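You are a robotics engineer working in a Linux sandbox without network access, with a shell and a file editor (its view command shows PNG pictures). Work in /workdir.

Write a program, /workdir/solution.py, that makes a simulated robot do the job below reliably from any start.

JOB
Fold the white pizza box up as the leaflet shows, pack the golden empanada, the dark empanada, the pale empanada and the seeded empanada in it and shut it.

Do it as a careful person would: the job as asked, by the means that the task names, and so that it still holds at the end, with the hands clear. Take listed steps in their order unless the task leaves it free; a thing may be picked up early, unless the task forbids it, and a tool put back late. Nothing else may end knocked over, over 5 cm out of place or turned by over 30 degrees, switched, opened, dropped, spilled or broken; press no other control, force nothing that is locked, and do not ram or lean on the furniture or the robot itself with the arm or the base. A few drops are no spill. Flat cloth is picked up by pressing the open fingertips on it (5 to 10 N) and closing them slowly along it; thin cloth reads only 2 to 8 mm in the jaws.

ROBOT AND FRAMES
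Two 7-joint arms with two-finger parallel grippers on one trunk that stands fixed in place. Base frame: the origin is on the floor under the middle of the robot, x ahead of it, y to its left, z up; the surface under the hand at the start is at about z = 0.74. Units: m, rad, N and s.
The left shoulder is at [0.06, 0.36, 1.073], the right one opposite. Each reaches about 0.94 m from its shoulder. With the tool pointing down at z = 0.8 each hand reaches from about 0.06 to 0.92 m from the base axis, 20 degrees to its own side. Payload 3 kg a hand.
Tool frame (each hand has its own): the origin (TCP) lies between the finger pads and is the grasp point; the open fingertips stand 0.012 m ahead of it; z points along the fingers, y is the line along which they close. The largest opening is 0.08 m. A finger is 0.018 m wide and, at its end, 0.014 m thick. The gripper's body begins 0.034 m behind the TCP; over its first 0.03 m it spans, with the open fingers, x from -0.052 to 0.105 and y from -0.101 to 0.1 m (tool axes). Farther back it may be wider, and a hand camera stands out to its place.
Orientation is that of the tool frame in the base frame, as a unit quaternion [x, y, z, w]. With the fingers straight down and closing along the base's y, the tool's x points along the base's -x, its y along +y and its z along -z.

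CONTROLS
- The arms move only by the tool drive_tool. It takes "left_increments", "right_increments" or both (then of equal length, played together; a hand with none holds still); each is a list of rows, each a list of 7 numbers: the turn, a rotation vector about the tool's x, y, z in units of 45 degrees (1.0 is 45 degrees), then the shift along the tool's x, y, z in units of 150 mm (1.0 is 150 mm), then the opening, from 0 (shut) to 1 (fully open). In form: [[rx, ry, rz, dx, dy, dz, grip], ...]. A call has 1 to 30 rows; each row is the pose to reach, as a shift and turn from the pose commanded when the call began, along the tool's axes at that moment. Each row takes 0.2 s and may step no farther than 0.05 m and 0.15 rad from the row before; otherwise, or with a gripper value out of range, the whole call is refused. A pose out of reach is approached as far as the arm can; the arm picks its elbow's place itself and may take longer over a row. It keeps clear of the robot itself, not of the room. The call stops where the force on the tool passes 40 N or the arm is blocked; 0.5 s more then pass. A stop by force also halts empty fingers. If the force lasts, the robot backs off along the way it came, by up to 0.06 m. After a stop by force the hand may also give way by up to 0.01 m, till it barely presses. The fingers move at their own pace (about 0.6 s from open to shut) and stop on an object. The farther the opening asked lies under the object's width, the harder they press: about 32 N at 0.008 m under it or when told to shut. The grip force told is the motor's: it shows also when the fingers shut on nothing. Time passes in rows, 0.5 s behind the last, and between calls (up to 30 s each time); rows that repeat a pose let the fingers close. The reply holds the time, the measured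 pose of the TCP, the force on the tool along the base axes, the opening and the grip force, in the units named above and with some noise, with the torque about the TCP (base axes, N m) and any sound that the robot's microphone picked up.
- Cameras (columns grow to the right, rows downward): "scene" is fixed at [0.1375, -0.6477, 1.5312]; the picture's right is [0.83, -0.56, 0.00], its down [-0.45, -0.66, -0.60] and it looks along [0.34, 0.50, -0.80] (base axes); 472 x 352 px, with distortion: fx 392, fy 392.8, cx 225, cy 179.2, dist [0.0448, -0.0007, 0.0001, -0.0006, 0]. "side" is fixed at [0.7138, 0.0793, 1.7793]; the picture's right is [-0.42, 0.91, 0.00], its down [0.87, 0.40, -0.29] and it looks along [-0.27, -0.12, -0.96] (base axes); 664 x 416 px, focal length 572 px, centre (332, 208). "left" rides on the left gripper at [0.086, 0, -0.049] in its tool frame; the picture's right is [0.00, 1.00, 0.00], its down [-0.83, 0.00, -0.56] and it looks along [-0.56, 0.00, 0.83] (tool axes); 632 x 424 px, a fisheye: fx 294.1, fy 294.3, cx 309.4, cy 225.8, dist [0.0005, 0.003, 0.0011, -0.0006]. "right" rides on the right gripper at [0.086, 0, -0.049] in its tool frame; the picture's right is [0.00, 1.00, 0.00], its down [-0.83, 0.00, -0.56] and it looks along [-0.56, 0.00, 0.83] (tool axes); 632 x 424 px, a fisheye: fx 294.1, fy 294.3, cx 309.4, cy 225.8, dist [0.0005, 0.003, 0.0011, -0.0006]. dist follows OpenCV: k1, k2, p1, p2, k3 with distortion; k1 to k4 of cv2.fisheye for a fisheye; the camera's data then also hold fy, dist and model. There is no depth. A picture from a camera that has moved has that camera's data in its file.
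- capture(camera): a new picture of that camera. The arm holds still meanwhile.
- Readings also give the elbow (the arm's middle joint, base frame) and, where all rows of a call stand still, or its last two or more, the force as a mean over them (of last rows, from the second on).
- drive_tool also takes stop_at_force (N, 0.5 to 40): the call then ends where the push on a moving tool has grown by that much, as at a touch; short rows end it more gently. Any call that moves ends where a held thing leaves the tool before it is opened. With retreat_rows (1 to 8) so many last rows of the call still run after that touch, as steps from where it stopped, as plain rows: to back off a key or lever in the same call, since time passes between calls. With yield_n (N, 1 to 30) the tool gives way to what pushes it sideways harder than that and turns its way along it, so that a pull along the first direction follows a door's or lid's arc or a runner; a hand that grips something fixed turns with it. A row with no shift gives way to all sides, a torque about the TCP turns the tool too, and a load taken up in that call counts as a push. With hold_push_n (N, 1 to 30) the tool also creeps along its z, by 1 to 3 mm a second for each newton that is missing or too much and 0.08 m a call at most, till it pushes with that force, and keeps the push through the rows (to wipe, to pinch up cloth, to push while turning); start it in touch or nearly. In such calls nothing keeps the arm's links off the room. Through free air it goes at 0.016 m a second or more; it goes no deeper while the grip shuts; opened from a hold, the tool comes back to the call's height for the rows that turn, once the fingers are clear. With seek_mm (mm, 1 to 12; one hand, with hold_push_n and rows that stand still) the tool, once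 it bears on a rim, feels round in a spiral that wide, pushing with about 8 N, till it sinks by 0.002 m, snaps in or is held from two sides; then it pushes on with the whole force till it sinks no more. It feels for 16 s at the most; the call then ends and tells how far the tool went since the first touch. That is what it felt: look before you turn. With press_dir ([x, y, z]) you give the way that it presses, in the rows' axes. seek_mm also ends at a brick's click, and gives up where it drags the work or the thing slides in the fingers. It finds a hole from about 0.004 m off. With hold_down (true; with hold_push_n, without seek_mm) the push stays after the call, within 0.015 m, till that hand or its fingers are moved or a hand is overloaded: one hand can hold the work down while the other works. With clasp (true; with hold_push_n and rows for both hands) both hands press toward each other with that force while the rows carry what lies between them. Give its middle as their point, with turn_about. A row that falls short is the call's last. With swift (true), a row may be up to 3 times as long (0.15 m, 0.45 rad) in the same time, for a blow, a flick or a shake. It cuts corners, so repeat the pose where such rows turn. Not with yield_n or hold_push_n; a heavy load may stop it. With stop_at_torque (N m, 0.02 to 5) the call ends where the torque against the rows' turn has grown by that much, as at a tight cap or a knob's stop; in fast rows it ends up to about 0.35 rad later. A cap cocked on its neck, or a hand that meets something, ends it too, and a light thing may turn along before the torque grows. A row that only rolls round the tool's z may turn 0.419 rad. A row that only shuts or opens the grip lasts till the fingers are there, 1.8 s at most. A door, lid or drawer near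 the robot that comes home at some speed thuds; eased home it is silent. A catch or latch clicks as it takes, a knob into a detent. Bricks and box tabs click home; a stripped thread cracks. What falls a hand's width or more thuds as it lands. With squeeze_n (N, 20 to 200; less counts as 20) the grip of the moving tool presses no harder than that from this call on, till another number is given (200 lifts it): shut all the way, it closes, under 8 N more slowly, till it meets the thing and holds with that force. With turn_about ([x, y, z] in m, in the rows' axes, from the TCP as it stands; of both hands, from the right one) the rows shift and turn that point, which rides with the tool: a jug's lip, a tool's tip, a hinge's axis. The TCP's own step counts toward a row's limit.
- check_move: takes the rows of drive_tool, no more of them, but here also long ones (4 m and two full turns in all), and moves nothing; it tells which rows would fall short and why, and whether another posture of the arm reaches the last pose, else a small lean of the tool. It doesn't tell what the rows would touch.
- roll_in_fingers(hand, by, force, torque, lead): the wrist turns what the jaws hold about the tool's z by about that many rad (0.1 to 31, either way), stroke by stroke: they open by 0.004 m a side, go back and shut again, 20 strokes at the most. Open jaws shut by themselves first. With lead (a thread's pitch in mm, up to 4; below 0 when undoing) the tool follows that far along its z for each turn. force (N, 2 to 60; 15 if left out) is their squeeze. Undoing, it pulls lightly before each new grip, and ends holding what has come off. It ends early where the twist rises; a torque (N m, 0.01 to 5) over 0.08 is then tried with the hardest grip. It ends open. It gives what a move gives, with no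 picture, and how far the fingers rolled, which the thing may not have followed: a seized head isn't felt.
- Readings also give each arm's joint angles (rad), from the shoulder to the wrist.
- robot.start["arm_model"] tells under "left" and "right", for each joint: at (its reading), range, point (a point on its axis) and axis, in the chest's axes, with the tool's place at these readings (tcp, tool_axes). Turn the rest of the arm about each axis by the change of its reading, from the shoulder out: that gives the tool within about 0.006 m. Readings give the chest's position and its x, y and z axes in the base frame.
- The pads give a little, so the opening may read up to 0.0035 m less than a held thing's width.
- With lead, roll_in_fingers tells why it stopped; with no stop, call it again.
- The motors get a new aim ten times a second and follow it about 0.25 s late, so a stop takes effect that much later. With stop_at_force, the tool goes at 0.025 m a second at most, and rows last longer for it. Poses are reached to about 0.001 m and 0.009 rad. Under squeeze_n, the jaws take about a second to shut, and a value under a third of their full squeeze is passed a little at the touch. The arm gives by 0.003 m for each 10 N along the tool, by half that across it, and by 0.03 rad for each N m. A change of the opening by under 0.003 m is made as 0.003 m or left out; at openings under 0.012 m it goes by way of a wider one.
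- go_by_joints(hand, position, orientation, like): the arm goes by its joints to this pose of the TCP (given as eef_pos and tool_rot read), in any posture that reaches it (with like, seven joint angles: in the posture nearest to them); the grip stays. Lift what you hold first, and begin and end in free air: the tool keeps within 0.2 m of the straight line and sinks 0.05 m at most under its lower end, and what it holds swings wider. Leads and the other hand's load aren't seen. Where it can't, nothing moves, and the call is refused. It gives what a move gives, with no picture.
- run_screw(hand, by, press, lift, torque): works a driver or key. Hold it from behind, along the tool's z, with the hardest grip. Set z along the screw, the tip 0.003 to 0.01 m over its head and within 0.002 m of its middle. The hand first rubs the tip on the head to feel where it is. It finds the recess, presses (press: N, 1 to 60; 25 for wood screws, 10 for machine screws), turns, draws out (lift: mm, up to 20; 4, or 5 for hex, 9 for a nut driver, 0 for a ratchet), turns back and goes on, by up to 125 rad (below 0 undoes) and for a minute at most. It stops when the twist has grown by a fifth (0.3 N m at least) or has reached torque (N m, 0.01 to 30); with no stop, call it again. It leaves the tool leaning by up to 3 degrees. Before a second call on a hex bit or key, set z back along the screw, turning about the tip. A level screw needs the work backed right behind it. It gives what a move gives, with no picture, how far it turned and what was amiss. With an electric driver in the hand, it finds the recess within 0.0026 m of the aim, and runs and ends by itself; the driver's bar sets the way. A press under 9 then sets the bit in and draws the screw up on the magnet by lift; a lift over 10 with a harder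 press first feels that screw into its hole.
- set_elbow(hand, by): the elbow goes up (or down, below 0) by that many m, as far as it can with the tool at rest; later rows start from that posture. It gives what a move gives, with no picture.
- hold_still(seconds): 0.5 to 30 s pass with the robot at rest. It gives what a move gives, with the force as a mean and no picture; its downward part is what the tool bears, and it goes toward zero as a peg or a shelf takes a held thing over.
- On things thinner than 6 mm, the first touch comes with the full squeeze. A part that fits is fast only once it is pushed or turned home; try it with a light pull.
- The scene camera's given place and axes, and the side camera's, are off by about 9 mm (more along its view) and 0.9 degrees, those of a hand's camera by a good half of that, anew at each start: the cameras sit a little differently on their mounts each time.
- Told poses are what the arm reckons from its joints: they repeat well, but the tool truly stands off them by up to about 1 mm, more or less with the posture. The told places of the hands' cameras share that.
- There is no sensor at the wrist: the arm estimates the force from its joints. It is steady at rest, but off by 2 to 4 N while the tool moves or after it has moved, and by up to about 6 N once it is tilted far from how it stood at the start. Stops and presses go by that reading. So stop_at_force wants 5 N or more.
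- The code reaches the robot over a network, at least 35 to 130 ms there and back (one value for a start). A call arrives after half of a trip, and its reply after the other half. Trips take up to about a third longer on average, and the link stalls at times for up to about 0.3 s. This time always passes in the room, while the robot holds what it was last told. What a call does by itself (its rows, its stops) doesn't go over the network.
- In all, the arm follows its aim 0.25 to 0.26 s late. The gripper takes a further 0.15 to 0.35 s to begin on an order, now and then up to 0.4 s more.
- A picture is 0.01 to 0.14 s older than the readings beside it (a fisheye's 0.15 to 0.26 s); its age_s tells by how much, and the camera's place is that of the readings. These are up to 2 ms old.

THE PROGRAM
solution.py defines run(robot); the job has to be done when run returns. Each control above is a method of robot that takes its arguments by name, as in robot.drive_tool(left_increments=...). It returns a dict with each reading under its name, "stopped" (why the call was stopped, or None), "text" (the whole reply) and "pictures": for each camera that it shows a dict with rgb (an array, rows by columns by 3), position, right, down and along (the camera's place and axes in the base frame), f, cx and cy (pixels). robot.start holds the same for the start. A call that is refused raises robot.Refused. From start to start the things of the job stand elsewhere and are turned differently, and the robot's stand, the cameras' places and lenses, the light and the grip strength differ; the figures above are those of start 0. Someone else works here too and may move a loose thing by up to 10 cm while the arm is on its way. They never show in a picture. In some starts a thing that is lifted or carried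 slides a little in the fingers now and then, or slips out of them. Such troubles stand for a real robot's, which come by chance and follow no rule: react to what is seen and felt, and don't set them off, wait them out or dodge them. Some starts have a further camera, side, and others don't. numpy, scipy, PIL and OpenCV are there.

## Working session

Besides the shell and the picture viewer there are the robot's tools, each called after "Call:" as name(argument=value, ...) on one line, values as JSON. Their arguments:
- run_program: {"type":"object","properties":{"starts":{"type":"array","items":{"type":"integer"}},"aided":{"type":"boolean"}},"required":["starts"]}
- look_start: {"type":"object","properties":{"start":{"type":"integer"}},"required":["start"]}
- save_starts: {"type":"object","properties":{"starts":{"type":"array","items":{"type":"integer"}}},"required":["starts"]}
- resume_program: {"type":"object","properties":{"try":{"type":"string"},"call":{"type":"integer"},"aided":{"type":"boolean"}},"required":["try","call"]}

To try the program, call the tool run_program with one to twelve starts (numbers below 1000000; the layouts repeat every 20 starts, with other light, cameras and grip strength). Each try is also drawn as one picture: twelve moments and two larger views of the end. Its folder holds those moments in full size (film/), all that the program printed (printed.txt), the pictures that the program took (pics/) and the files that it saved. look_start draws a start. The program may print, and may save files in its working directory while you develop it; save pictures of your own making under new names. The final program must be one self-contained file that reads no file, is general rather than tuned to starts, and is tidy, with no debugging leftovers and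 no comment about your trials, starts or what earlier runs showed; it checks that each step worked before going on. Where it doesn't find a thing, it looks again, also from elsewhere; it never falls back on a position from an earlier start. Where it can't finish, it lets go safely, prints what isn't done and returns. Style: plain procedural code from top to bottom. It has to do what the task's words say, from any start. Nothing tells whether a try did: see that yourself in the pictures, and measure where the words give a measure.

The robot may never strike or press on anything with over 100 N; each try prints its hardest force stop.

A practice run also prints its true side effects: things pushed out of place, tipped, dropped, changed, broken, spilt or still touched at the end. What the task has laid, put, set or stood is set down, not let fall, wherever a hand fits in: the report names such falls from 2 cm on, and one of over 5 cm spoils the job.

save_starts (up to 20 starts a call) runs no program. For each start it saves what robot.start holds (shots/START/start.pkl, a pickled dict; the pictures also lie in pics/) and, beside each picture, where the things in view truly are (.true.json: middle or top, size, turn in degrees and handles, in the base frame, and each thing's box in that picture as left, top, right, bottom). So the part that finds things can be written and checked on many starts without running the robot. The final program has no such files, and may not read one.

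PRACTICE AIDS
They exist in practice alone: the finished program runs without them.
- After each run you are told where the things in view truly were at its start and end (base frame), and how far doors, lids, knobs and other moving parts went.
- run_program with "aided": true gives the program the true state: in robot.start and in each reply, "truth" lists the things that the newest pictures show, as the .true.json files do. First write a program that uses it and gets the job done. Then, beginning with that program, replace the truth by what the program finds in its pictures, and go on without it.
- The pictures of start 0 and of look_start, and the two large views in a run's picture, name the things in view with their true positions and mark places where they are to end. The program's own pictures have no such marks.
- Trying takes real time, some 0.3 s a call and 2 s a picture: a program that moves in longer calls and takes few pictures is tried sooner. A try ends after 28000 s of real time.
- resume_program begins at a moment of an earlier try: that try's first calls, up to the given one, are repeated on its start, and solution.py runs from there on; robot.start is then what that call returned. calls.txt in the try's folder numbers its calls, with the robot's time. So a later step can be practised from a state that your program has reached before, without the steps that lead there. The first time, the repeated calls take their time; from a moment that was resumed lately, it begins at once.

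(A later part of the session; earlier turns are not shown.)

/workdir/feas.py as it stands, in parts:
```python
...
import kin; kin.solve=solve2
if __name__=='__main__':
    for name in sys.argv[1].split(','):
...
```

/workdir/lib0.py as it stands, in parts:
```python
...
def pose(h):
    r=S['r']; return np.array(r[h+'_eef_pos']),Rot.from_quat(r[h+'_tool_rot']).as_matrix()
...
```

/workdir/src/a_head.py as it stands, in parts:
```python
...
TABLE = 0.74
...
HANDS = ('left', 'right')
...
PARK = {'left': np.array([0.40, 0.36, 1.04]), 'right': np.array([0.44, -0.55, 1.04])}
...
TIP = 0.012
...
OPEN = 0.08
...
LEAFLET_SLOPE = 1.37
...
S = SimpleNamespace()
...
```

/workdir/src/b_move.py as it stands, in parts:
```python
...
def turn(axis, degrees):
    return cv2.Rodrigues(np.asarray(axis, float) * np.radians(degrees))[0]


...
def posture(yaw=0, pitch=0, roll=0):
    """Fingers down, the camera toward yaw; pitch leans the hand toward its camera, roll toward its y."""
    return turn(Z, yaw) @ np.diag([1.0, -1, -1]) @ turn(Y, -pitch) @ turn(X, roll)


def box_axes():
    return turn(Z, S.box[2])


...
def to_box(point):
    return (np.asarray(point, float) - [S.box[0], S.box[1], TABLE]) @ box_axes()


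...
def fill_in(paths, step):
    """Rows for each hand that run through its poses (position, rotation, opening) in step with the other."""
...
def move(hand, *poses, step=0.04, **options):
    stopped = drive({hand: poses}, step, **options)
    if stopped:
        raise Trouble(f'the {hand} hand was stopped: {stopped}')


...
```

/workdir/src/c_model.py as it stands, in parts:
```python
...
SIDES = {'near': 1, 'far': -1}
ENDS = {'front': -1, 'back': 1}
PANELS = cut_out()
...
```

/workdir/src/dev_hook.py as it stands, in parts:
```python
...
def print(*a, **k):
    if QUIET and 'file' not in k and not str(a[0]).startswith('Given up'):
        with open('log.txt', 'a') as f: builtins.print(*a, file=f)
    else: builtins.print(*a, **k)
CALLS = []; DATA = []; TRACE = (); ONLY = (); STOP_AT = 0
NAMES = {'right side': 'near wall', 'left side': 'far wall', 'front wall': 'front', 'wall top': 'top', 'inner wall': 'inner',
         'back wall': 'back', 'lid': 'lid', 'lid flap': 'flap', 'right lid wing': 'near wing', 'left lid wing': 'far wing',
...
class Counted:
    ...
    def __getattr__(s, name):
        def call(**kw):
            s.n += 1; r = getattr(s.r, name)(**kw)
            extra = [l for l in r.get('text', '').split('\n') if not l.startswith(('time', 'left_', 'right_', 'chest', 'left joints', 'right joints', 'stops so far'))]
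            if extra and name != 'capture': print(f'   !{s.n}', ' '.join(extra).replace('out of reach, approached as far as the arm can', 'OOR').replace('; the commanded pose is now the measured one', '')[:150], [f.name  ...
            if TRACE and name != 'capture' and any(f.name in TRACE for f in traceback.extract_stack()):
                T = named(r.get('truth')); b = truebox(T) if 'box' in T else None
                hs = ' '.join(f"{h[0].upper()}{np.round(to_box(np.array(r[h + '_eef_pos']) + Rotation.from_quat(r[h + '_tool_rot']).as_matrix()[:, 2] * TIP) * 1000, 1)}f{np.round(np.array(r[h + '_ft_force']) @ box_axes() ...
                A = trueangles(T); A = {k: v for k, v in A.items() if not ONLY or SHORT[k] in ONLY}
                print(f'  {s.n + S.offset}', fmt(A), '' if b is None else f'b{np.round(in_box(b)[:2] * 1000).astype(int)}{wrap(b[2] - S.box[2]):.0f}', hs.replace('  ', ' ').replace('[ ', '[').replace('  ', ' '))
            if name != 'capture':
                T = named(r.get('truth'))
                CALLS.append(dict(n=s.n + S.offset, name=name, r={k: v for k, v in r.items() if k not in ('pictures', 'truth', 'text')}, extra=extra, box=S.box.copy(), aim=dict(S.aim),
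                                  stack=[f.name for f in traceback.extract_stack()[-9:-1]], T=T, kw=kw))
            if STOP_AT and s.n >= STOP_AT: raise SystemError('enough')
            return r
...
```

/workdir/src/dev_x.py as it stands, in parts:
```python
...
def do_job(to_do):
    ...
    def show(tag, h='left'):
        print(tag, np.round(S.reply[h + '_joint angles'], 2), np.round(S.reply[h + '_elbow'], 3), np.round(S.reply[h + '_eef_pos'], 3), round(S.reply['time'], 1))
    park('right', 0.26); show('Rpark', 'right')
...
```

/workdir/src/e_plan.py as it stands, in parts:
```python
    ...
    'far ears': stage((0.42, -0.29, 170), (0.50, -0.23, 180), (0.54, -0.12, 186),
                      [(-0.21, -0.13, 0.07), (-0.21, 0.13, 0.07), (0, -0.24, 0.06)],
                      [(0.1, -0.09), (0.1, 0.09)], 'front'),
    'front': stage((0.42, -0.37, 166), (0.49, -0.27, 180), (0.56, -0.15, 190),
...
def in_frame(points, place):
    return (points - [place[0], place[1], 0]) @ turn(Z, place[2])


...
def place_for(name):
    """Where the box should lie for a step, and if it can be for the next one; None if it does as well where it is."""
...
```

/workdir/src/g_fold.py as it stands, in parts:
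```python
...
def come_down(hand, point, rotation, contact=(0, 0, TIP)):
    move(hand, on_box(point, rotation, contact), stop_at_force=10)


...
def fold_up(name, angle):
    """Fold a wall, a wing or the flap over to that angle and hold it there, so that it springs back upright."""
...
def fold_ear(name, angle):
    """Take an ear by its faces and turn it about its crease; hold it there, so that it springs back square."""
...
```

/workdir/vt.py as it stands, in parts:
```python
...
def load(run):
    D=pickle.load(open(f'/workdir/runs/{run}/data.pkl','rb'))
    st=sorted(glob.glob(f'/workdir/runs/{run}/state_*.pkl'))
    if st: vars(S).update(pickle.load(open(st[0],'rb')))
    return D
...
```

```bash
cd /workdir; cat runs/070_start4/printed.txt | cut -c1-200; ls runs/066_start11; grep -n "!\|stopped\|Given" runs/066_start11/log.txt | cut -c1-230 | head -60
```

```text
Rpark [ 0.07 -0.39 -0.52  2.51 -0.23  0.98 -0.29] [ 0.011 -0.405  1.393] [ 0.439 -0.55   1.04 ] 5.4
park [-0.24 -0.64  0.24  2.74  0.17  1.03 -0.13] [-0.056  0.311  1.374] [0.401 0.36  1.04 ] 8.7
hold [ 0.2   0.36  0.51  2.22  0.22  0.37 -1.03] [0.226 0.284 1.344] [ 0.5  -0.04  0.9 ] 12.1
down [-0.35  0.61  1.02  2.2  -0.57  0.43 -0.47] [0.288 0.368 1.306] [ 0.501 -0.04   0.9  ] 13.7
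moved [ 0.29  0.55  0.56  1.86 -0.38  0.84  1.05] [0.262 0.253 1.306] [ 0.5 -0.1  0.9] 17.1
moved [-0.01 -0.17  0.6   2.43  0.13  0.86  0.49] [0.075 0.314 1.396] [0.45 0.1  1.  ] 19.6
   !9 left hand OOR: row 1 ['_run_code', '<module>', 'run', 'run', 'do_job']
up [-0.01 -0.17  0.6   2.43  0.13  0.86  0.49] [0.075 0.314 1.396] [0.45 0.1  1.  ] 20.5
   !10 left hand OOR: row 1 ['_run_code', '<module>', 'run', 'run', 'do_job']
up [-0.01 -0.17  0.6   2.43  0.13  0.86  0.49] [0.075 0.314 1.396] [0.45 0.1  1.  ] 21.4
park [-0.17 -0.63  0.17  2.74  0.12  1.03 -0.1 ] [-0.058  0.326  1.376] [0.4  0.36 1.04] 24.7
v1 [ 0.1   0.44  0.33  2.   -0.2   0.74 -0.85] [0.261 0.313 1.327] [0.615 0.115 0.89 ] 28.0
v2 [-0.05  0.02  0.05  2.18  0.    1.33  0.  ] [0.15  0.36  1.387] [0.511 0.36  1.002] 31.4
v3 [0.43 0.66 0.32 1.29 0.05 1.51 0.7 ] [0.282 0.23  1.275] [ 0.562 -0.08   1.002] 34.7
v1 [ 0.    0.45  0.43  2.   -0.27  0.74 -0.8 ] [0.264 0.325 1.325] [0.615 0.115 0.891] 38.1
v2 [-0.17  0.02  0.17  2.18  0.    1.32  0.  ] [0.149 0.361 1.387] [0.511 0.36  1.002] 41.5
v3 [0.37 0.67 0.4  1.29 0.01 1.51 0.73] [0.287 0.237 1.273] [ 0.562 -0.08   1.002] 44.8
v1 [-0.09  0.47  0.52  1.99 -0.34  0.76 -0.76] [0.27  0.337 1.322] [0.615 0.115 0.891] 48.2
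v2 [-0.27  0.02  0.27  2.18 -0.    1.32  0.01] [0.148 0.362 1.387] [0.512 0.36  1.003] 51.5
v3 [ 0.3   0.7   0.52  1.3  -0.06  1.5   0.77] [0.295 0.246 1.27 ] [ 0.562 -0.08   1.001] 54.9
park [-0.18 -0.64  0.18  2.74  0.12  1.03 -0.1 ] [-0.058  0.324  1.376] [0.4  0.36 1.04] 59.0
joints [-0.15 -0.63  0.15  2.75  0.1   1.02 -0.08] [-0.058  0.33   1.376] [0.4  0.36 1.04] 59.8
after [-0.15 -0.65  0.14  2.73  0.1   1.06 -0.08] [-0.062  0.33   1.374] [0.4  0.36 1.05] 60.6
wound [ 2.61  0.71 -2.63  2.73  0.37  1.08 -0.31] [-0.049  0.248  1.36 ] [0.4  0.36 1.04] 66.4
   !27 left hand OOR: row 1 ['_run_code', '<module>', 'run', 'run', 'do_job']
up [ 2.71  0.68 -2.72  2.74  0.3   1.06 -0.25] [-0.053  0.271  1.366] [0.4  0.36 1.04] 67.4
joints [-0.13 -0.63  0.13  2.74  0.09  1.03 -0.07] [-0.057  0.333  1.377] [0.401 0.36  1.04 ] 73.7
calls.txt
data.pkl
film
film.png
log.txt
pics
printed.txt
solution.py
state_108.pkl
state_121.pkl
state_146.pkl
state_168.pkl
state_189.pkl
state_212.pkl
state_225.pkl
state_249.pkl
state_297.pkl
state_333.pkl
state_346.pkl
state_38.pkl
state_391.pkl
state_404.pkl
state_432.pkl
state_463.pkl
state_476.pkl
state_506.pkl
state_53.pkl
state_81.pkl
13:   !133 stopped in row 3 (left hand): the held thing left the tool ['action', 'g', 'fold_ear', 'follow']
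24:   !238 stopped in row 2 (left hand): the force on the tool passed its limit at 40 N (the readings are from after the stop) ['fold_front', 'raise_front', 'lift_edge']
25:the left hand was stopped: stopped in row 2 (left hand): the force on the tool passed its limit at 40 N (the readings are from after the stop); the commanded pose is now the measured one
28:   !283 stopped in row 1 (right hand): the force on the tool passed its limit at 40 N (the readings are from after the stop) ['attempt', 'g', 'fold_front']
29:the left hand was stopped: stopped in row 1 (right hand): the force on the tool passed its limit at 40 N (the readings are from after the stop); the commanded pose is now the measured one
32:   !319 stopped in row 1 (right hand): the force on the tool passed its limit at 40 N (the readings are from after the stop) ['attempt', 'g', 'fold_front']
33:the left hand was stopped: stopped in row 1 (right hand): the force on the tool passed its limit at 40 N (the readings are from after the stop); the commanded pose is now the measured one
38:   !370 heard: click, click ['attempt', 'g', 'fold_front']
51:   !524 the left forearm leant on something, up to 32 N stopped in row 13 (left hand): the arm was blocked ['park', 'fly', 'reach']
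```

```bash
cd /workdir; tail -48 runs/069_start13/solution.py; cat t8.py; grep -n "" runs/066_start6/log.txt | sed -n 10,45p | cut -c1-220
```

```text
    if view.rec['stack'][-2] != 'pick' and view.rec['stack'][-1] != 'pick': print('      emp', ' '.join(f'{kind_of(f)[:4]}{f.score:.2f}' + (str(np.round(in_box(f.place) * [1000, 1000, 1]).astype(int)) if ground(f.place) == CARD else '') for f in F))
    return F
_survey = survey
def survey():
    if RESUME:
        vars(S).update(pickle.load(open(RESUME, 'rb'))); S.angles = {k: S.angles.get(k, 0) for k in PANELS}; S.offset = int(RESUME.split('_')[-1][:-4]); return
    _survey(); print('survey', S.box, 'leaflet', S.leaflet, 'board', S.board, 'edge', S.table_edge)
    if 'box' in DATA[0]['T']: print('   true', truebox(DATA[0]['T']))
_run = run
def run(robot):
    S.offset = 0
    try: _run(Counted(robot))
    except SystemError: pass
    except Exception: traceback.print_exc(limit=-3, file=__import__('sys').stdout)
    finally: dump()
_work = work; SKIP = 0; STEP = [0]
def work(*a):
    STEP[0] += 1
    if STEP[0] > SKIP: _work(*a)
    if STEP[0] == LAST: raise SystemError('last step')
LAST = 0
QUIET = True
def do_job(to_do):
    S.mount = {h: np.zeros(6) for h in HANDS}; S.table_edge = 0.2
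    park('right', 0.26)
    T = view_from('left', (0.5, 0.22), 0.42).T
    b = T['serving board']; S.board = np.array([*b['centre'][:2], b['yaw']]); S.box = np.array([5., 5, 180])
    for k, name in enumerate(KINDS):
        e = T[name + ' empanada']; place = np.array([*e['centre'][:2], e['yaw']])
        flip = min((0, 180), key=lambda flip: abs(wrap(place[2] + flip - heading(place[:2] - SHOULDER['left']) - 138)))
        yaw = place[2] + flip
        fly('left', over(place, CARRY, yaw, 0.066), CARRY)
        move('left', over(place, BOARD_TOP + 0.035, yaw))
        move('left', over(place, BOARD_TOP + 0.005, yaw), stop_at_force=6)
        grip('left', 0.06); grip('left', 0.056)
        print('==', name); rng = np.random.default_rng(k)
        for trial in range(13):
            grip('left', 0.056 + rng.uniform(-.0005, .0005)); grip('left', 0.0513 + rng.uniform(-.0005, .0005)); w0 = S.reply['left_width']; t0 = S.reply['time']
            opening = w0 - 0.00375
            stop = drive({'left': [(None, None, opening)]}); a = S.reply['left_width'], S.reply['left_grasp_force'], S.reply['time'] - t0; wait(0.5)
            msg = f"{opening*1000:.1f} from {w0*1000:.1f}: {a[0]*1000:.1f} {a[1]:.1f} t{a[2]:.1f} -> {S.reply['left_width']*1000:.1f} {S.reply['left_grasp_force']:.1f} {'STOP' if stop else ''}"
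            if k == 3:
                move('left', over(place, BOARD_TOP + 0.012, yaw)); move('left', over(place, BOARD_TOP + 0.02, yaw))
                msg += f" lifted {named(S.reply['truth'])[name + ' empanada']['centre'][2] - .767:.3f} {S.reply['left_grasp_force']:.1f}"
                drive({'left': [over(place, BOARD_TOP + 0.005, yaw)]})
            print(msg)
            if a[0] < 0.045 or S.reply['left_grasp_force'] < 0.4: break
        grip('left', 0.058); rise('left', CARRY)
import re,sys
for run in sys.argv[1:]:
    print('#####',run)
    for l in open(f'/workdir/runs/{run}/log.txt'):
        m=re.match(r'([\d.]+) from ([\d.]+): ([\d.]+) ([\d.]+) t([\d.]+) -> ([\d.]+) ([\d.]+) (\w*)(.*)',l)
        if l.startswith('=='): print('\n'+l.strip(),end=' ')
        elif m:
            a,w0,w,f,t,w2,f2,st,rest=m.groups()
            print(f"{a}<{w0[1:]}:{w[1:] if w[0]=='4' else w}/{(float(f)+float(f2))/2:.1f}"+('' if abs(float(w)-float(w2))<.15 else '>'+w2)+('!' if 'STOP' in st else '')+(f't{t}' if float(t)>1.6 else '')+(' L'+rest.split()[-2][2:] if 'lifted' in rest else ''),end='  ')
    print()
10:[112] slide [  0.52  -0.26 182.  ]
11:  125 look [  0.52   -0.261 181.835] exp -1 -1 0 sh0.97 nW87 fW88 nF-13 fF-16 nB-12 fB-15 err 0.3 -0.4 0.1 
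12:[125] fold_ear near front ear 146.903
13:   !137 stopped in row 4 (left hand): the held thing left the tool ['action', 'g', 'fold_ear', 'follow']
14:  150 look [  0.52   -0.26  181.718] exp 0 1 0 sh0.95 nW86 fW88 nF87 fF-16 nB-13 fB-15 err 0.3 -0.2 -0.1 
15:[150] fold_ear near back ear 150.442
16:   !162 stopped in row 3 (right hand): the held thing left the tool ['action', 'g', 'fold_ear', 'follow']
17:  175 look [  0.521  -0.262 181.874] exp 1 -1 -0 sh0.94 nW87 fW88 nF87 fF-16 nB86 fB-15 err 0.5 -0.2 0.1 
18:[175] fold_ear far front ear 146.903
19:   !187 stopped in row 5 (left hand): the held thing left the tool ['action', 'g', 'fold_ear', 'follow']
20:  200 look [  0.52   -0.262 182.326] exp -0 -0 -0 sh0.93 nW87 fW84 nF87 fF85 nB87 fB-15 err 0.5 -0.1 0.2 
21:[200] fold_ear far back ear 150.442
22:   !209 stopped in row 1 (right hand): the force on the tool changed by as much as was asked; the commanded pose now lies on the row's line, as far along as t ['g', 'fold_ear', 'come_down']
23:the right hand was stopped: stopped in row 1 (right hand): the force on the tool changed by as much as was asked; the commanded pose now lies on the row's line, as far along as the tool got
24:  220 look [  0.521  -0.262 182.252] exp 0 -1 0 sh0.93 nW87 fW84 nF87 fF86 nB87 fB-15 err 0.3 0.0 -0.0 
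25:[220] fold_ear far back ear 150.442
26:   !228 stopped in row 2 (right hand): the force on the tool changed by as much as was asked; the commanded pose now lies on the row's line, as far along as t ['g', 'fold_ear', 'come_down']
27:the right hand was stopped: stopped in row 2 (right hand): the force on the tool changed by as much as was asked; the commanded pose now lies on the row's line, as far along as the tool got
28:  239 look [  0.522  -0.263 182.152] exp 1 -1 0 sh0.94 nW87 fW84 nF87 fF86 nB87 fB-15 err 0.4 0.1 -0.1 
29:[239] fold_ear far back ear 150.442
30:   !248 stopped in row 2 (right hand): the force on the tool changed by as much as was asked; the commanded pose now lies on the row's line, as far along as t ['g', 'fold_ear', 'come_down']
31:the right hand was stopped: stopped in row 2 (right hand): the force on the tool changed by as much as was asked; the commanded pose now lies on the row's line, as far along as the tool got
32:  259 look [  0.522  -0.264 182.08 ] exp 0 -0 0 sh0.93 nW87 fW84 nF87 fF86 nB87 fB-15 err 0.3 0.1 -0.1 
33:[259] fold_ear far back ear 150.442
34:   !274 stopped in row 3 (right hand): the held thing left the tool ['action', 'g', 'fold_ear', 'follow']
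35:  287 look [  0.523  -0.264 181.819] exp 0 -1 0 sh0.92 nW87 fW86 nF87 fF86 nB86 fB86 err 0.3 0.2 -0.0 
36:[287] fold_front
37:   !331 heard: click, click ['attempt', 'g', 'fold_front']
38:  350 look [  0.523  -0.267 181.919] exp 0 -2 -0 sh0.86 nW90 fW89 F92 T52 I135 nF90 fF90 nB85 fB85 err 0.5 0.7 0.0 T=80 I=99
39:[350] slide [  0.535  -0.07  152.   ]
40:  363 look [  0.534  -0.07  152.464] exp -1 -0 -0 sh0.96 nW90 fW89 F90 T81 I98 nF90 fF90 nB88 fB86 err 0.2 -0.2 -0.0 
41:[363] fold_up near wing 157.522
42:  389 look [  0.534  -0.069 152.648] exp 0 0 -0 sh0.92 nW90 fW89 F90 T81 I98 nG91 nF90 fF90 nB86 fB86 err 0.9 -0.1 -0.1 
43:[389] fold_up far wing 157.522
44:  418 look [  0.535  -0.071 152.635] exp 2 -1 0 sh0.90 nW90 fW89 F90 T81 I98 nG92 fG93 nF90 fF90 nB86 fB86 err 0.6 -0.2 -0.0 
45:[418] slide [  0.49  -0.07 184.  ]
```

```bash
cd /workdir; cat runs/066_start13/log.txt | tail -45 | cut -c1-220; cat runs/066_start8/log.txt | tail -12 | cut -c1-220; cat runs/066_start12/log.txt | tail -12 | cut -c1-220
```

```text
      emp dark0.82 gold0.81 pale0.81 seed0.78
[499] pick [ 0.43   0.181 88.   ]
the fingers find no empanada
  535 look [  0.505  -0.083 183.695] exp 0 0 -0 sh0.87 nW90 fW90 F90 T81 I98 Bk34 Fl83 nG88 fG89 nF90 fF90 nB88 fB88 err 1.3 1.8 0.1 
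      emp 
      emp dark0.83 pale0.81 gold0.81 seed0.78
[538] pick [ 0.43   0.181 88.   ]
the fingers find no empanada
  574 look [  0.505  -0.083 183.6  ] exp -0 -0 0 sh0.89 nW90 fW90 F90 T81 I98 Bk35 Lid-3 Fl84 nG89 fG88 nF90 fF90 nB88 fB88 err 0.9 1.4 0.2 
      emp 
      emp dark0.83 gold0.81 pale0.80 seed0.78
[577] pick [ 0.43   0.179 88.   ]
the fingers find no empanada
  613 look [  0.505  -0.083 183.607] exp 0 0 -0 sh0.87 nW90 fW89 F90 T81 I98 Bk35 Lid-4 Fl83 nG89 fG88 nF90 fF90 nB88 fB88 err 1.0 1.6 0.2 Lid=-0
      emp 
      emp dark0.82 pale0.81 gold0.81 seed0.78
[616] pick [ 0.432  0.181 88.   ]
the empanada is no longer there
  627 look [  0.505  -0.083 183.611] exp -0 -0 -0 sh0.87 nW90 fW90 F90 T81 I98 Bk36 Lid-4 Fl84 nG89 fG89 nF90 fF90 nB88 fB88 err 0.7 1.4 0.1 Lid=-0
      emp 
      emp dark0.83 gold0.82 pale0.82 seed0.78
[630] pick [ 0.436  0.211 88.   ]
the fingers find no empanada
  666 look [  0.504  -0.083 183.593] exp -0 0 0 sh0.89 nW90 fW90 F90 T81 I98 Bk36 Lid-5 Fl83 nG89 fG88 nF90 fF90 nB88 fB88 err 0.7 1.6 0.2 Lid=-0
      emp 
      emp dark0.83 gold0.82 pale0.82 seed0.79
[669] pick [ 0.438  0.211 88.   ]
the fingers find no empanada
  705 look [  0.505  -0.083 183.695] exp 0 0 -0 sh0.88 nW90 fW90 F90 T81 I98 Bk35 Lid-1 Fl85 nG90 fG90 nF90 fF90 nB88 fB88 err 0.9 1.6 0.1 
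      emp 
      emp gold0.82 dark0.82 pale0.81 seed0.79
[708] pick [ 0.438  0.211 88.   ]
   !716 stopped in row 1 (left hand): the force on the tool passed its limit at 40 N (the readings are from after the stop) ['pack', 'g', 'pick']
the left hand was stopped: stopped in row 1 (left hand): the force on the tool passed its limit at 40 N (the readings are from after the stop); the commanded pose is now the measured one
  721 look [  0.504  -0.083 183.697] exp -0 -0 -0 sh0.85 nW90 fW89 F90 T81 I98 Bk37 Lid-3 Fl85 nG91 fG91 nF90 fF90 nB88 fB88 err 0.6 1.5 0.1 
      emp 
      emp gold0.82 dark0.81 pale0.81 seed0.78
[724] pick [ 0.439  0.211 88.   ]
   !732 stopped in row 1 (left hand): the force on the tool changed by as much as was asked; the commanded pose now lies on the row's line, as far along as th ['pack', 'g', 'pick']
the left hand was stopped: stopped in row 1 (left hand): the force on the tool changed by as much as was asked; the commanded pose now lies on the row's line, as far along as the tool got
  737 look [  0.504  -0.083 183.728] exp -0 0 -0 sh0.86 nW90 fW89 F90 T81 I98 Bk36 Lid-2 Fl85 nG91 fG91 nF90 fF90 nB88 fB88 err 0.6 1.6 0.0 
      emp 
      emp dark0.83 gold0.82 pale0.81 seed0.78
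[740] pick [ 0.438  0.211 88.   ]
the fingers find no empanada
      emp dark0.84[  41   37 -184] pale0.79[-47 -30   0] gold0.72[-49  40   4]
      emp seed0.71 gold0.50
[529] pick [  0.56    0.344 280.   ]
[543] put [  0.045  -0.031 180.   ] -180.0
  552 look [  0.503  -0.082 183.991] exp 0 1 0 sh0.88 nW91 fW90 F90 T81 I98 Bk34 Fl83 nG92 fG90 nF90 fF90 nB85 fB84 err -0.0 -0.7 0.1 
      emp dark0.83[  41   38 -184] pale0.76[-49 -29   8] seed0.74[  47  -33 -176] gold0.72[-49  40   8]
      emp gold0.51
[556] shut_lid
the box has moved
  574 look [  0.503  -0.082 184.021] exp -0 0 -0 sh0.90 nW91 fW89 F90 T81 I98 Bk34 Lid-1 Fl83 nG93 fG90 nF90 fF90 nB85 fB84 err 0.0 -0.3 0.1 
[574] shut_lid
  606 look [  0.504  -0.082 183.777] exp 0 -0 0 sh0.92 nW91 fW90 F90 T81 I98 Bk88 Lid90 Fl83 nG96 fG90 nF90 fF90 nB85 fB84 err -0.3 -0.8 0.1 Fl=90 nG=92 nB=90 fB=89
[572] pick [  0.556   0.105 320.   ]
[586] put [-0.045 -0.031  0.   ] -180.0
  595 look [  0.462  -0.152 182.619] exp 0 0 -0 sh0.90 nW90 fW90 F90 T81 I98 Bk34 Fl83 nG90 fG90 nF90 fF90 nB85 fB84 err 0.1 1.0 0.4 
      emp dark0.91[  45   38 -183] pale0.83[-44 -30   1] gold0.74[-41  37 -11]
      emp pale0.88[-44 -37  -3] seed0.73
[598] pick [  0.501   0.048 324.   ]
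[612] put [  0.045  -0.031 180.   ] -180.0
  621 look [  0.462  -0.151 182.62 ] exp -0 0 -0 sh0.89 nW91 fW90 F90 T81 I98 Bk34 Fl83 nG90 fG90 nF90 fF90 nB85 fB84 err -0.5 0.5 0.4 
      emp dark0.88[  45   38 -183] pale0.81[-46 -30   1] seed0.80[  44  -30 -183] seed0.74[-47  39   5]
      emp pale0.88[-44 -37  -3] seed0.85[  40  -35 -183]
[625] shut_lid
  658 look [  0.462  -0.153 182.637] exp 0 -1 -0 sh0.93 nW91 fW90 F90 T81 I98 Bk87 Lid91 Fl83 nG95 fG90 nF90 fF90 nB85 fB84 err 0.0 -0.5 0.0 Fl=90 nG=90 nB=89 fB=89
```

```bash
cd /workdir; cat > /tmp/a.py <<'E'
import pickle, numpy as np, sys
from types import SimpleNamespace
for s in (4,5,6,7,8,10,11,12,13,19):
    D = pickle.load(open(f'runs/066_start{s}/data.pkl','rb'))
    last=None
    for d in D:
        for k,t in d['T'].items():
            if 'leaflet' in k:
                c=np.round(np.r_[t['centre'],t['yaw']],3)
                if last is None or np.abs(c-last)[:3].max()>0.0009: print(s,d['call'],k,c, t.get('size')); last=c
E
python3 /tmp/a.py; grep survey runs/066_start6/log.txt; sed -n 205,212p runs/066_start6/calls.txt | cut -c1-300
```

```text
4 28 leaflet [  0.812  -0.123   0.873 -91.   ] [0.42, 0.193, 0.265]
5 8 leaflet [  0.838  -0.196   0.873 -89.   ] [0.42, 0.193, 0.265]
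6 7 leaflet [   0.812   -0.162    0.873 -104.   ] [0.42, 0.193, 0.265]
6 457 leaflet [   0.832   -0.148    0.873 -101.   ] [0.42, 0.193, 0.265]
7 7 leaflet [ 7.90e-01 -2.20e-02  8.73e-01 -8.30e+01] [0.42, 0.193, 0.265]
8 39 leaflet [  0.943  -0.097   0.873 -82.   ] [0.42, 0.193, 0.265]
10 8 leaflet [   0.855   -0.249    0.873 -102.   ] [0.42, 0.193, 0.265]
11 503 leaflet [  0.871  -0.171   0.873 -95.   ] [0.42, 0.193, 0.265]
12 5 leaflet [   0.759   -0.309    0.873 -102.   ] [0.42, 0.193, 0.265]
13 4 leaflet [  0.798  -0.265   0.873 -82.   ] [0.42, 0.193, 0.265]
19 5 leaflet [  0.777  -0.36    0.873 -99.   ] [0.42, 0.193, 0.265]
survey [  0.429  -0.176 169.528] leaflet [  0.72   -0.138 -14.   ] board [ 0.462  0.232 69.   ] edge 0.274
205 410.2 s drive_tool
206 410.9 s drive_tool
207 412.0 s hold_still
208 412.1 s capture
209 413.6 s drive_tool
210 414.5 s drive_tool
211 415.9 s drive_tool
212 420.1 s drive_tool
```

```bash
cd /workdir; cat vt.py | head -40; ls shots | head -50 | tr '\n' ' '; python3 - <<'E'
import pickle
L=pickle.load(open('lay.pkl','rb')); print(type(L)); 
k=list(L)[0] if isinstance(L,dict) else 0
print(L[k])
E
sed -n 1,60p kin.py
```

```text
import pickle,sys,time,glob
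exec(''.join(open(f).read() for f in sorted(glob.glob('/workdir/src/?_*.py'))))
np.set_printoptions(precision=4,suppress=True,linewidth=200)
_h=open('/workdir/src/dev_hook.py').read()
exec(_h[_h.index('NAMES ='):_h.index('def snap')])
def reset(): S.mount={h:np.zeros(6) for h in HANDS}; S.angles=dict.fromkeys(PANELS,0.0)
def load(run):
    D=pickle.load(open(f'/workdir/runs/{run}/data.pkl','rb'))
    st=sorted(glob.glob(f'/workdir/runs/{run}/state_*.pkl'))
    if st: vars(S).update(pickle.load(open(st[0],'rb')))
    return D
def draw(v,scale=2,crop=60):
    im=cv2.resize(v.rgb,None,fx=scale,fy=scale,interpolation=cv2.INTER_CUBIC); e=edges_seen(v,S.angles); sp=support(v,S.angles,1)
    for a,b,s in zip(project(v,to_base(e.points-e.halves*.6)),project(v,to_base(e.points+e.halves*.6)),sp):
        cv2.line(im,tuple(np.round(((a+.5)*scale-.5)*8).astype(int)),tuple(np.round(((b+.5)*scale-.5)*8).astype(int)),(0,200,0) if s>.5 else (255,0,0),1,cv2.LINE_AA,3)
    return im[:,crop*scale:-crop*scale]
def sheet(ims,n,name='v/s.png'):
    ims=list(ims)+[ims[0]*0]*(-len(ims)%n); cv2.imwrite('/workdir/'+name,np.vstack([np.hstack(ims[k:k+n]) for k in range(0,len(ims),n)])[...,::-1])
0 1 10 11 12 13 14 15 16 17 18 19 2 3 4 5 6 7 8 9 <class 'dict'>
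{'box': array([ 4.85e-01, -1.26e-01,  1.56e+02]), 'leaflet': array([ 0.724, -0.138, -2.   ]), 'board': array([   0.51 ,    0.269, -154.   ]), 'edge': 0.235}
import numpy as np, pickle
from scipy.spatial.transform import Rotation as Rot
np.set_printoptions(precision=3,suppress=True,linewidth=200)
ST=pickle.load(open('/workdir/shots/0/start.pkl','rb'))
CH=np.array([0,0,1.073])
def rv(v):
    t=np.linalg.norm(v)
    if t<1e-12: return np.eye(3)
    k=v/t; K=np.array([[0,-k[2],k[1]],[k[2],0,-k[0]],[-k[1],k[0],0]])
    return np.eye(3)+np.sin(t)*K+(1-np.cos(t))*K@K
def logR(R):
    c=np.clip((np.trace(R)-1)/2,-1,1); t=np.arccos(c); v=np.array([R[2,1]-R[1,2],R[0,2]-R[2,0],R[1,0]-R[0,1]])
    if t>3.1: return Rot.from_matrix(R).as_rotvec()
    return v*(0.5 if t<1e-8 else t/(2*np.sin(t)))
M={h:{k:np.array(v,float) for k,v in ST['arm_model'][h].items()} for h in ('left','right')}
def fk(h,q):
    m=M[h]; R=np.eye(3); t=CH.copy(); pts=[]; ax=[]
    for i in range(7):
        a=m['axis'][i]/np.linalg.norm(m['axis'][i]); p=m['point'][i]
        pts.append(R@p+t); ax.append(R@a)
        Ri=rv(a*(q[i]-m['at'][i])); t=t+R@(p-Ri@p); R=R@Ri
    return R@m['tcp']+t, R@m['tool_axes'].T, np.array(pts), np.array(ax)
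def ik(h,p,R,q=None,it=60):
    m=M[h]; lo,hi=m['range'].T; q=(m['at'] if q is None else q).copy()
    for k in range(it):
        p0,R0,pts,ax=fk(h,q); e=np.r_[p-p0,0.3*logR(R@R0.T)]
        J=np.r_[np.cross(ax,p0-pts).T,0.3*ax.T]
        Ji=J.T@np.linalg.inv(J@J.T+1e-4*np.eye(6))
        n=np.linalg.norm(e)
        g=0.004*(1/(q-lo+0.05)**2-1/(hi-q+0.05)**2); g[2]-=0.1*q[2]; g=np.clip(g,-.1,.1)
        dq=Ji@(e*min(1,0.08/(n+1e-9)))+((np.eye(7)-Ji@J)@g if k<it-6 else 0)
        q=np.clip(q+dq*min(1,0.3/(abs(dq).max()+1e-9)),lo,hi)
    p0,R0,_,_=fk(h,q); e=np.linalg.norm(np.r_[p-p0,0.3*logR(R@R0.T)])
    return q,e,np.minimum(q-lo,hi-q)
def spheres(h,q,w=0.0):
    p,R,pts,ax=fk(h,q); out=[]
    def cap(a,b,r,n):
        for s in np.linspace(0,1,n): out.append(np.r_[a+(b-a)*s,r])
    cap(pts[0]-[0,0,.3],pts[0],.075,5); cap(pts[0],pts[2],.065,5); cap(pts[3]-.06*ax[3],pts[3]+.06*ax[3],.06,3)
    cap(pts[4]+.36*ax[4],pts[4]+.2*ax[4],.06,4); cap(pts[4]+.2*ax[4],pts[4],.055,5)
    cap(pts[5]-.06*ax[5],pts[5]+.06*ax[5],.05,4)
    cap(p-.10*R[:,2],p-.25*R[:,2],.048,6)
    T=lambda *v:p+R@np.array(v)
    cap(T(0,-.075,-.065),T(0,.075,-.065),.033,7); cap(T(-.035,0,-.065),T(-.035,0,-.09),.022,2); cap(T(.05,0,-.085),T(.09,0,-.07),.027,3)
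    for s in (-1,1): cap(T(0,s*(w/2+.007),.004),T(0,s*(w/2+.013),-.025),.012,3)
    return np.array(out)
def gap(a,b):
    d=np.linalg.norm(a[:,None,:3]-b[None,:,:3],axis=2)-a[:,None,3]-b[None,:,3]
    i=np.unravel_index(d.argmin(),d.shape); return d.min(),i
def rz(d): return rv(np.array([0,0,np.radians(d)]))
def rx(d): return rv(np.array([np.radians(d),0,0]))
def ry(d): return rv(np.array([0,np.radians(d),0]))
def Ob(yaw=0,pitch=0,roll=0): return rz(yaw)@np.diag([1.,-1,-1])@ry(-pitch)@rx(roll)
def solve(h,box,p,Rb,off,q=None):
    B=rz(box[2]); R=B@Rb; P=np.array([box[0],box[1],.74])+B@np.array(p,float)-R@np.array(off,float)
    if q is None:
        q,_,_=ik(h,P+[0,0,.1],B@Ob(0 if abs(box[2]-180)<90 else 180),None,25)
        p0,R0,_,_=fk(h,q); v=logR(R@R0.T)
        q,_,_=ik(h,P+[0,0,.05],rv(v/2)@R0,q,12)
    return ik(h,P,R,q,35)
```

```bash
cd /workdir; cat > mock.py <<'E'
exec(open('/workdir/vt.py').read())
REC=[]; OUT=[X]; CNT=[0]
def _set(h):
    S.reply[h+'_eef_pos']=S.aim[h][0]; S.reply[h+'_tool_rot']=Rotation.from_matrix(S.aim[h][1]).as_quat(); S.reply[h+'_width']=max(S.aim[h][2],.003)
def drive(paths,step=0.04,**o):
    rows=fill_in(paths,0.02)
    for h,ps in rows.items():
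        for p in ps:
            if p[0][2]<0.98: REC.append((h,to_box(p[0]),box_axes().T@p[1],p[2]))
        S.aim[h]=ps[-1]; _set(h)
def wait(s): S.clicks=2
def check_box(h): pass
def press(hand,point,rotation,contact,newtons): come_down(hand,point,rotation,contact)
def force(h): CNT[0]+=1; return OUT[0]*CNT[0]*12
def ease(*a): pass
_le=lift_edge
def lift_edge(hand,crease,out,*a): OUT[0]=out; return _le(hand,crease,out,*a)
def fly(hand,pose,height=.13):
    S.aim[hand]=(np.array([*pose[0][:2],max(pose[0][2],TABLE+height+TIP)]),pose[1],S.aim[hand][2] if pose[2] is None else pose[2]); _set(hand); move(hand,pose)
def handpts(p,R,w):
    P=[(x,s*(w/2+t),z) for x in(-.009,.009) for s in(-1,1) for t,z in((.014,.012),(.026,-.024))]
    P+=[(x,y,-.035) for x in(-.02,.02) for y in np.linspace(-.102,.102,5)]+[(x,y,z) for x in(-.03,.03) for y in np.linspace(-.102,.102,5) for z in(-.055,-.1)]
    P+=[(-.052,y,-.046) for y in(-.018,.018)]+[(x,y,z) for x in(.073,.108) for y in(-.025,.025) for z in(-.05,-.09)]
    P+=[(.05*np.cos(a),.05*np.sin(a),z) for a in np.arange(0,6.2,.8) for z in(-.12,-.18,-.25)]
    return np.array(P)@R.T+p
def start():
    S.box=np.array([.5,-.2,180.]); S.angles=dict.fromkeys(PANELS,0.); S.reply={}; S.clicks=0; S.fast={}
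    S.aim={h:(PARK[h],posture(180),OPEN) for h in HANDS}
    for h in HANDS:_set(h)
def record():
    start(); R={}
    def do(stage,f,**after):
        A=dict(S.angles); REC.clear(); f(); pts=np.vstack([handpts(p,r,w) for h,p,r,w in REC])
        R.setdefault(stage,[A,[]])[1].append(pts); S.angles={**A,**{k.replace('_',' '):v for k,v in after.items()}}
    do('near wall',lambda:fold_up('near wall',156),near_wall=86,near_front_ear=-14,near_back_ear=-14)
    do('far wall',lambda:fold_up('far wall',156),far_wall=84,far_front_ear=-16,far_back_ear=-16)
    for s in SIDES:
        for e in ENDS: do(s+' ears',lambda:fold_ear(f'{s} {e} ear',150),**{f'{s}_{e}_ear':85})
    do('front',fold_front,front=90,top=81,inner=98)
    do('near wing',lambda:fold_up('near wing',157),near_wing=89); do('far wing',lambda:fold_up('far wing',157),far_wing=89)
    do('lid',lambda:fold_up('flap',130),flap=78); do('lid',lift_lid,back=19); do('lid',raise_back,back=35); do('lid',shut_lid)
    return {k:(A,np.vstack(P)) for k,(A,P) in R.items()}
def clear(pts,box,leaf):
    P=pts@turn(Z,box[2]).T+[box[0],box[1],0]; u,v,z=in_frame(P,leaf).T
    a=(z-u*LEAFLET_SLOPE)/np.hypot(1,LEAFLET_SLOPE); b=np.abs(v)-.21; d=np.where((a>0)&(b>0),np.hypot(a,b),np.maximum(a,b)); d=np.maximum(d,z-.27)
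    return d.min(),pts[d.argmin()]
if __name__=='__main__':
    R=record(); L=pickle.load(open('lay.pkl','rb'))
    for k in sorted(L):
        l=L[k]; S.box=l['box'].copy(); S.leaflet=l['leaflet']; S.board=l['board']; S.table_edge=l['edge']; line=f'{k:2d} '; n=0
        for st,(A,P) in R.items():
            S.angles=dict(A); g=place_for(st)
            if g is not None: S.box=g; n+=1
            c,p=clear(P,S.box,S.leaflet); line+=f"{'*' if g is not None else ' '}{c*1000:4.0f}"+(str(np.round(p*1000).astype(int)).replace(' ',',').replace(',,',',') if c<.012 else '')+' '
        print(line,n)
E
python3 mock.py
```

```text
 0   100 *  25 * 105    12[-224,121,,63]    88 * 130    55 *  41  4
 1 * 100    25 *  80     1[-224,121,,63] * 102 * 107    30 *  18  5
 2   109    28 * 103    17 * 125 * 135    58 *  45  4
 3    79 *  39 * 119    40   116 * 149    78 *  69  4
 4 * 101    26 * 111    21    96 * 133    66 *  48  4
 5 * 107    33 * 113    34   110 * 147    76 *  63  4
 6 * 116    23 *  85   -15[-213,,83,,64]    63 * 107    32 *  13  4
 7 *  89    74 *  96    14   139 * 135   134 *  95  4
 8 * 180   122 * 214   133   229 * 196   123 * 176  4
 9 * 167   100 * 179    95 * 213 * 200   130 * 127  5
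10 * 124    32 *  95    28 * 128 * 119    34 *  54  5
11 * 132    48 * 129    45 * 163 * 165    94 *  82  5
12 * 113    22 *  64 *   4[-224,121,,63] *  53 * 110    24 *  14  6
13 *  89    31 *  98    15 * 144 * 136    78 *  62  5
14 * 114    25 *  93    22 * 116 * 150    63 *  53  5
15 *  84    44 *  77     2[-224,-121,,63] * 139 * 149   110 *  55  5
16   129    76 * 132    34 * 176 * 159   110 *  91  4
17 * 113    46 * 126    41   124 * 157    91 *  77  4
18 * 188   124 * 230   142   230 * 197   136 * 170  4
19 * 109    25 *  77     2[-224,121,,63] *  68 * 112    26 *  15  5
```

```bash
cd /workdir; python3 - <<'E'
import re
p='src/e_plan.py'; s=open(p).read()
old="""                      [(-0.21, -0.13, 0.07), (-0.21, 0.13, 0.07), (0, -0.24, 0.06)],
"""
new="""                      [(x, s * y, 0.062) for x, y in ((-0.213, 0.08), (-0.225, 0.125)) for s in (-1, 1)] + [(0, -0.24, 0.06)],
"""
assert old in s; s=s.replace(old,new); open(p,'w').write(s)
E
python3 mock.py
```

```text
 0   100 *  25 * 113    18    91 * 130    55 *  41  4
 1 * 100    25 * 105    18 * 102 * 107    30 *  18  5
 2   109    28 * 106    21 * 125 * 135    58 *  45  4
 3    79 *  39 * 119    40   116 * 149    78 *  69  4
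 4 * 101    26 * 111    21    96 * 133    66 *  48  4
 5 * 107    33 * 113    34   110 * 147    76 *  63  4
 6 * 116    23 * 108 *  16    89 * 107    32 *  13  5
 7 *  89    74 * 100    18   143 * 135   134 *  95  4
 8 * 180   122 * 214   133   229 * 196   123 * 176  4
 9 * 167   100 * 179    95 * 213 * 200   130 * 127  5
10 * 124    32 *  95    28 * 128 * 119    34 *  54  5
11 * 132    48 * 129    45 * 163 * 165    94 *  82  5
12 * 113    22 *  64 *  18 *  53 * 110    24 *  14  6
13 *  89    31 * 102    19 * 144 * 136    78 *  62  5
14 * 114    25 *  93    22 * 116 * 150    63 *  53  5
15 *  84    44 *  95    18 * 139 * 149   110 *  55  5
16   129    76 * 132    34 * 176 * 159   110 *  91  4
17 * 113    46 * 126    41   124 * 157    91 *  77  4
18 * 188   124 * 230   142   230 * 197   136 * 170  4
19 * 109    25 *  92    16 *  68 * 112    26 *  15  5
```

```bash
cd /workdir; ls -d runs/06[0-3]*; grep -A70 "fold_front" runs/061*/printed.txt | cut -d- -f2- | cut -c1-170 | head -90; for s in 5 11 12; do grep -n "fold_front\|!.*40 N\|click" runs/066_start$s/log.txt | cut -c1-140; done
```

```text
runs/060_start18
runs/061_start18
runs/062_start1
runs/063_start1
8:   !75 stopped in row 7 (right hand): the force on the tool passed its limit at 40 N (the readings are from after the stop) ['attempt', '<
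31:[285] fold_front
32:   !321 stopped in row 1 (right hand): the force on the tool passed its limit at 40 N (the readings are from after the stop) ['attempt', 
35:[335] fold_front
36:   !351 heard: click, click ['attempt', 'g', 'fold_front']
23:[225] fold_front
24:   !238 stopped in row 2 (left hand): the force on the tool passed its limit at 40 N (the readings are from after the stop) ['fold_front'
27:[249] fold_front
28:   !283 stopped in row 1 (right hand): the force on the tool passed its limit at 40 N (the readings are from after the stop) ['attempt', 
31:[297] fold_front
32:   !319 stopped in row 1 (right hand): the force on the tool passed its limit at 40 N (the readings are from after the stop) ['attempt', 
37:[346] fold_front
38:   !370 heard: click, click ['attempt', 'g', 'fold_front']
30:[258] fold_front
31:   !298 stopped in row 1 (right hand): the force on the tool passed its limit at 40 N (the readings are from after the stop) ['attempt', 
34:[312] fold_front
35:   !338 heard: click, click ['attempt', 'g', 'fold_front']
```

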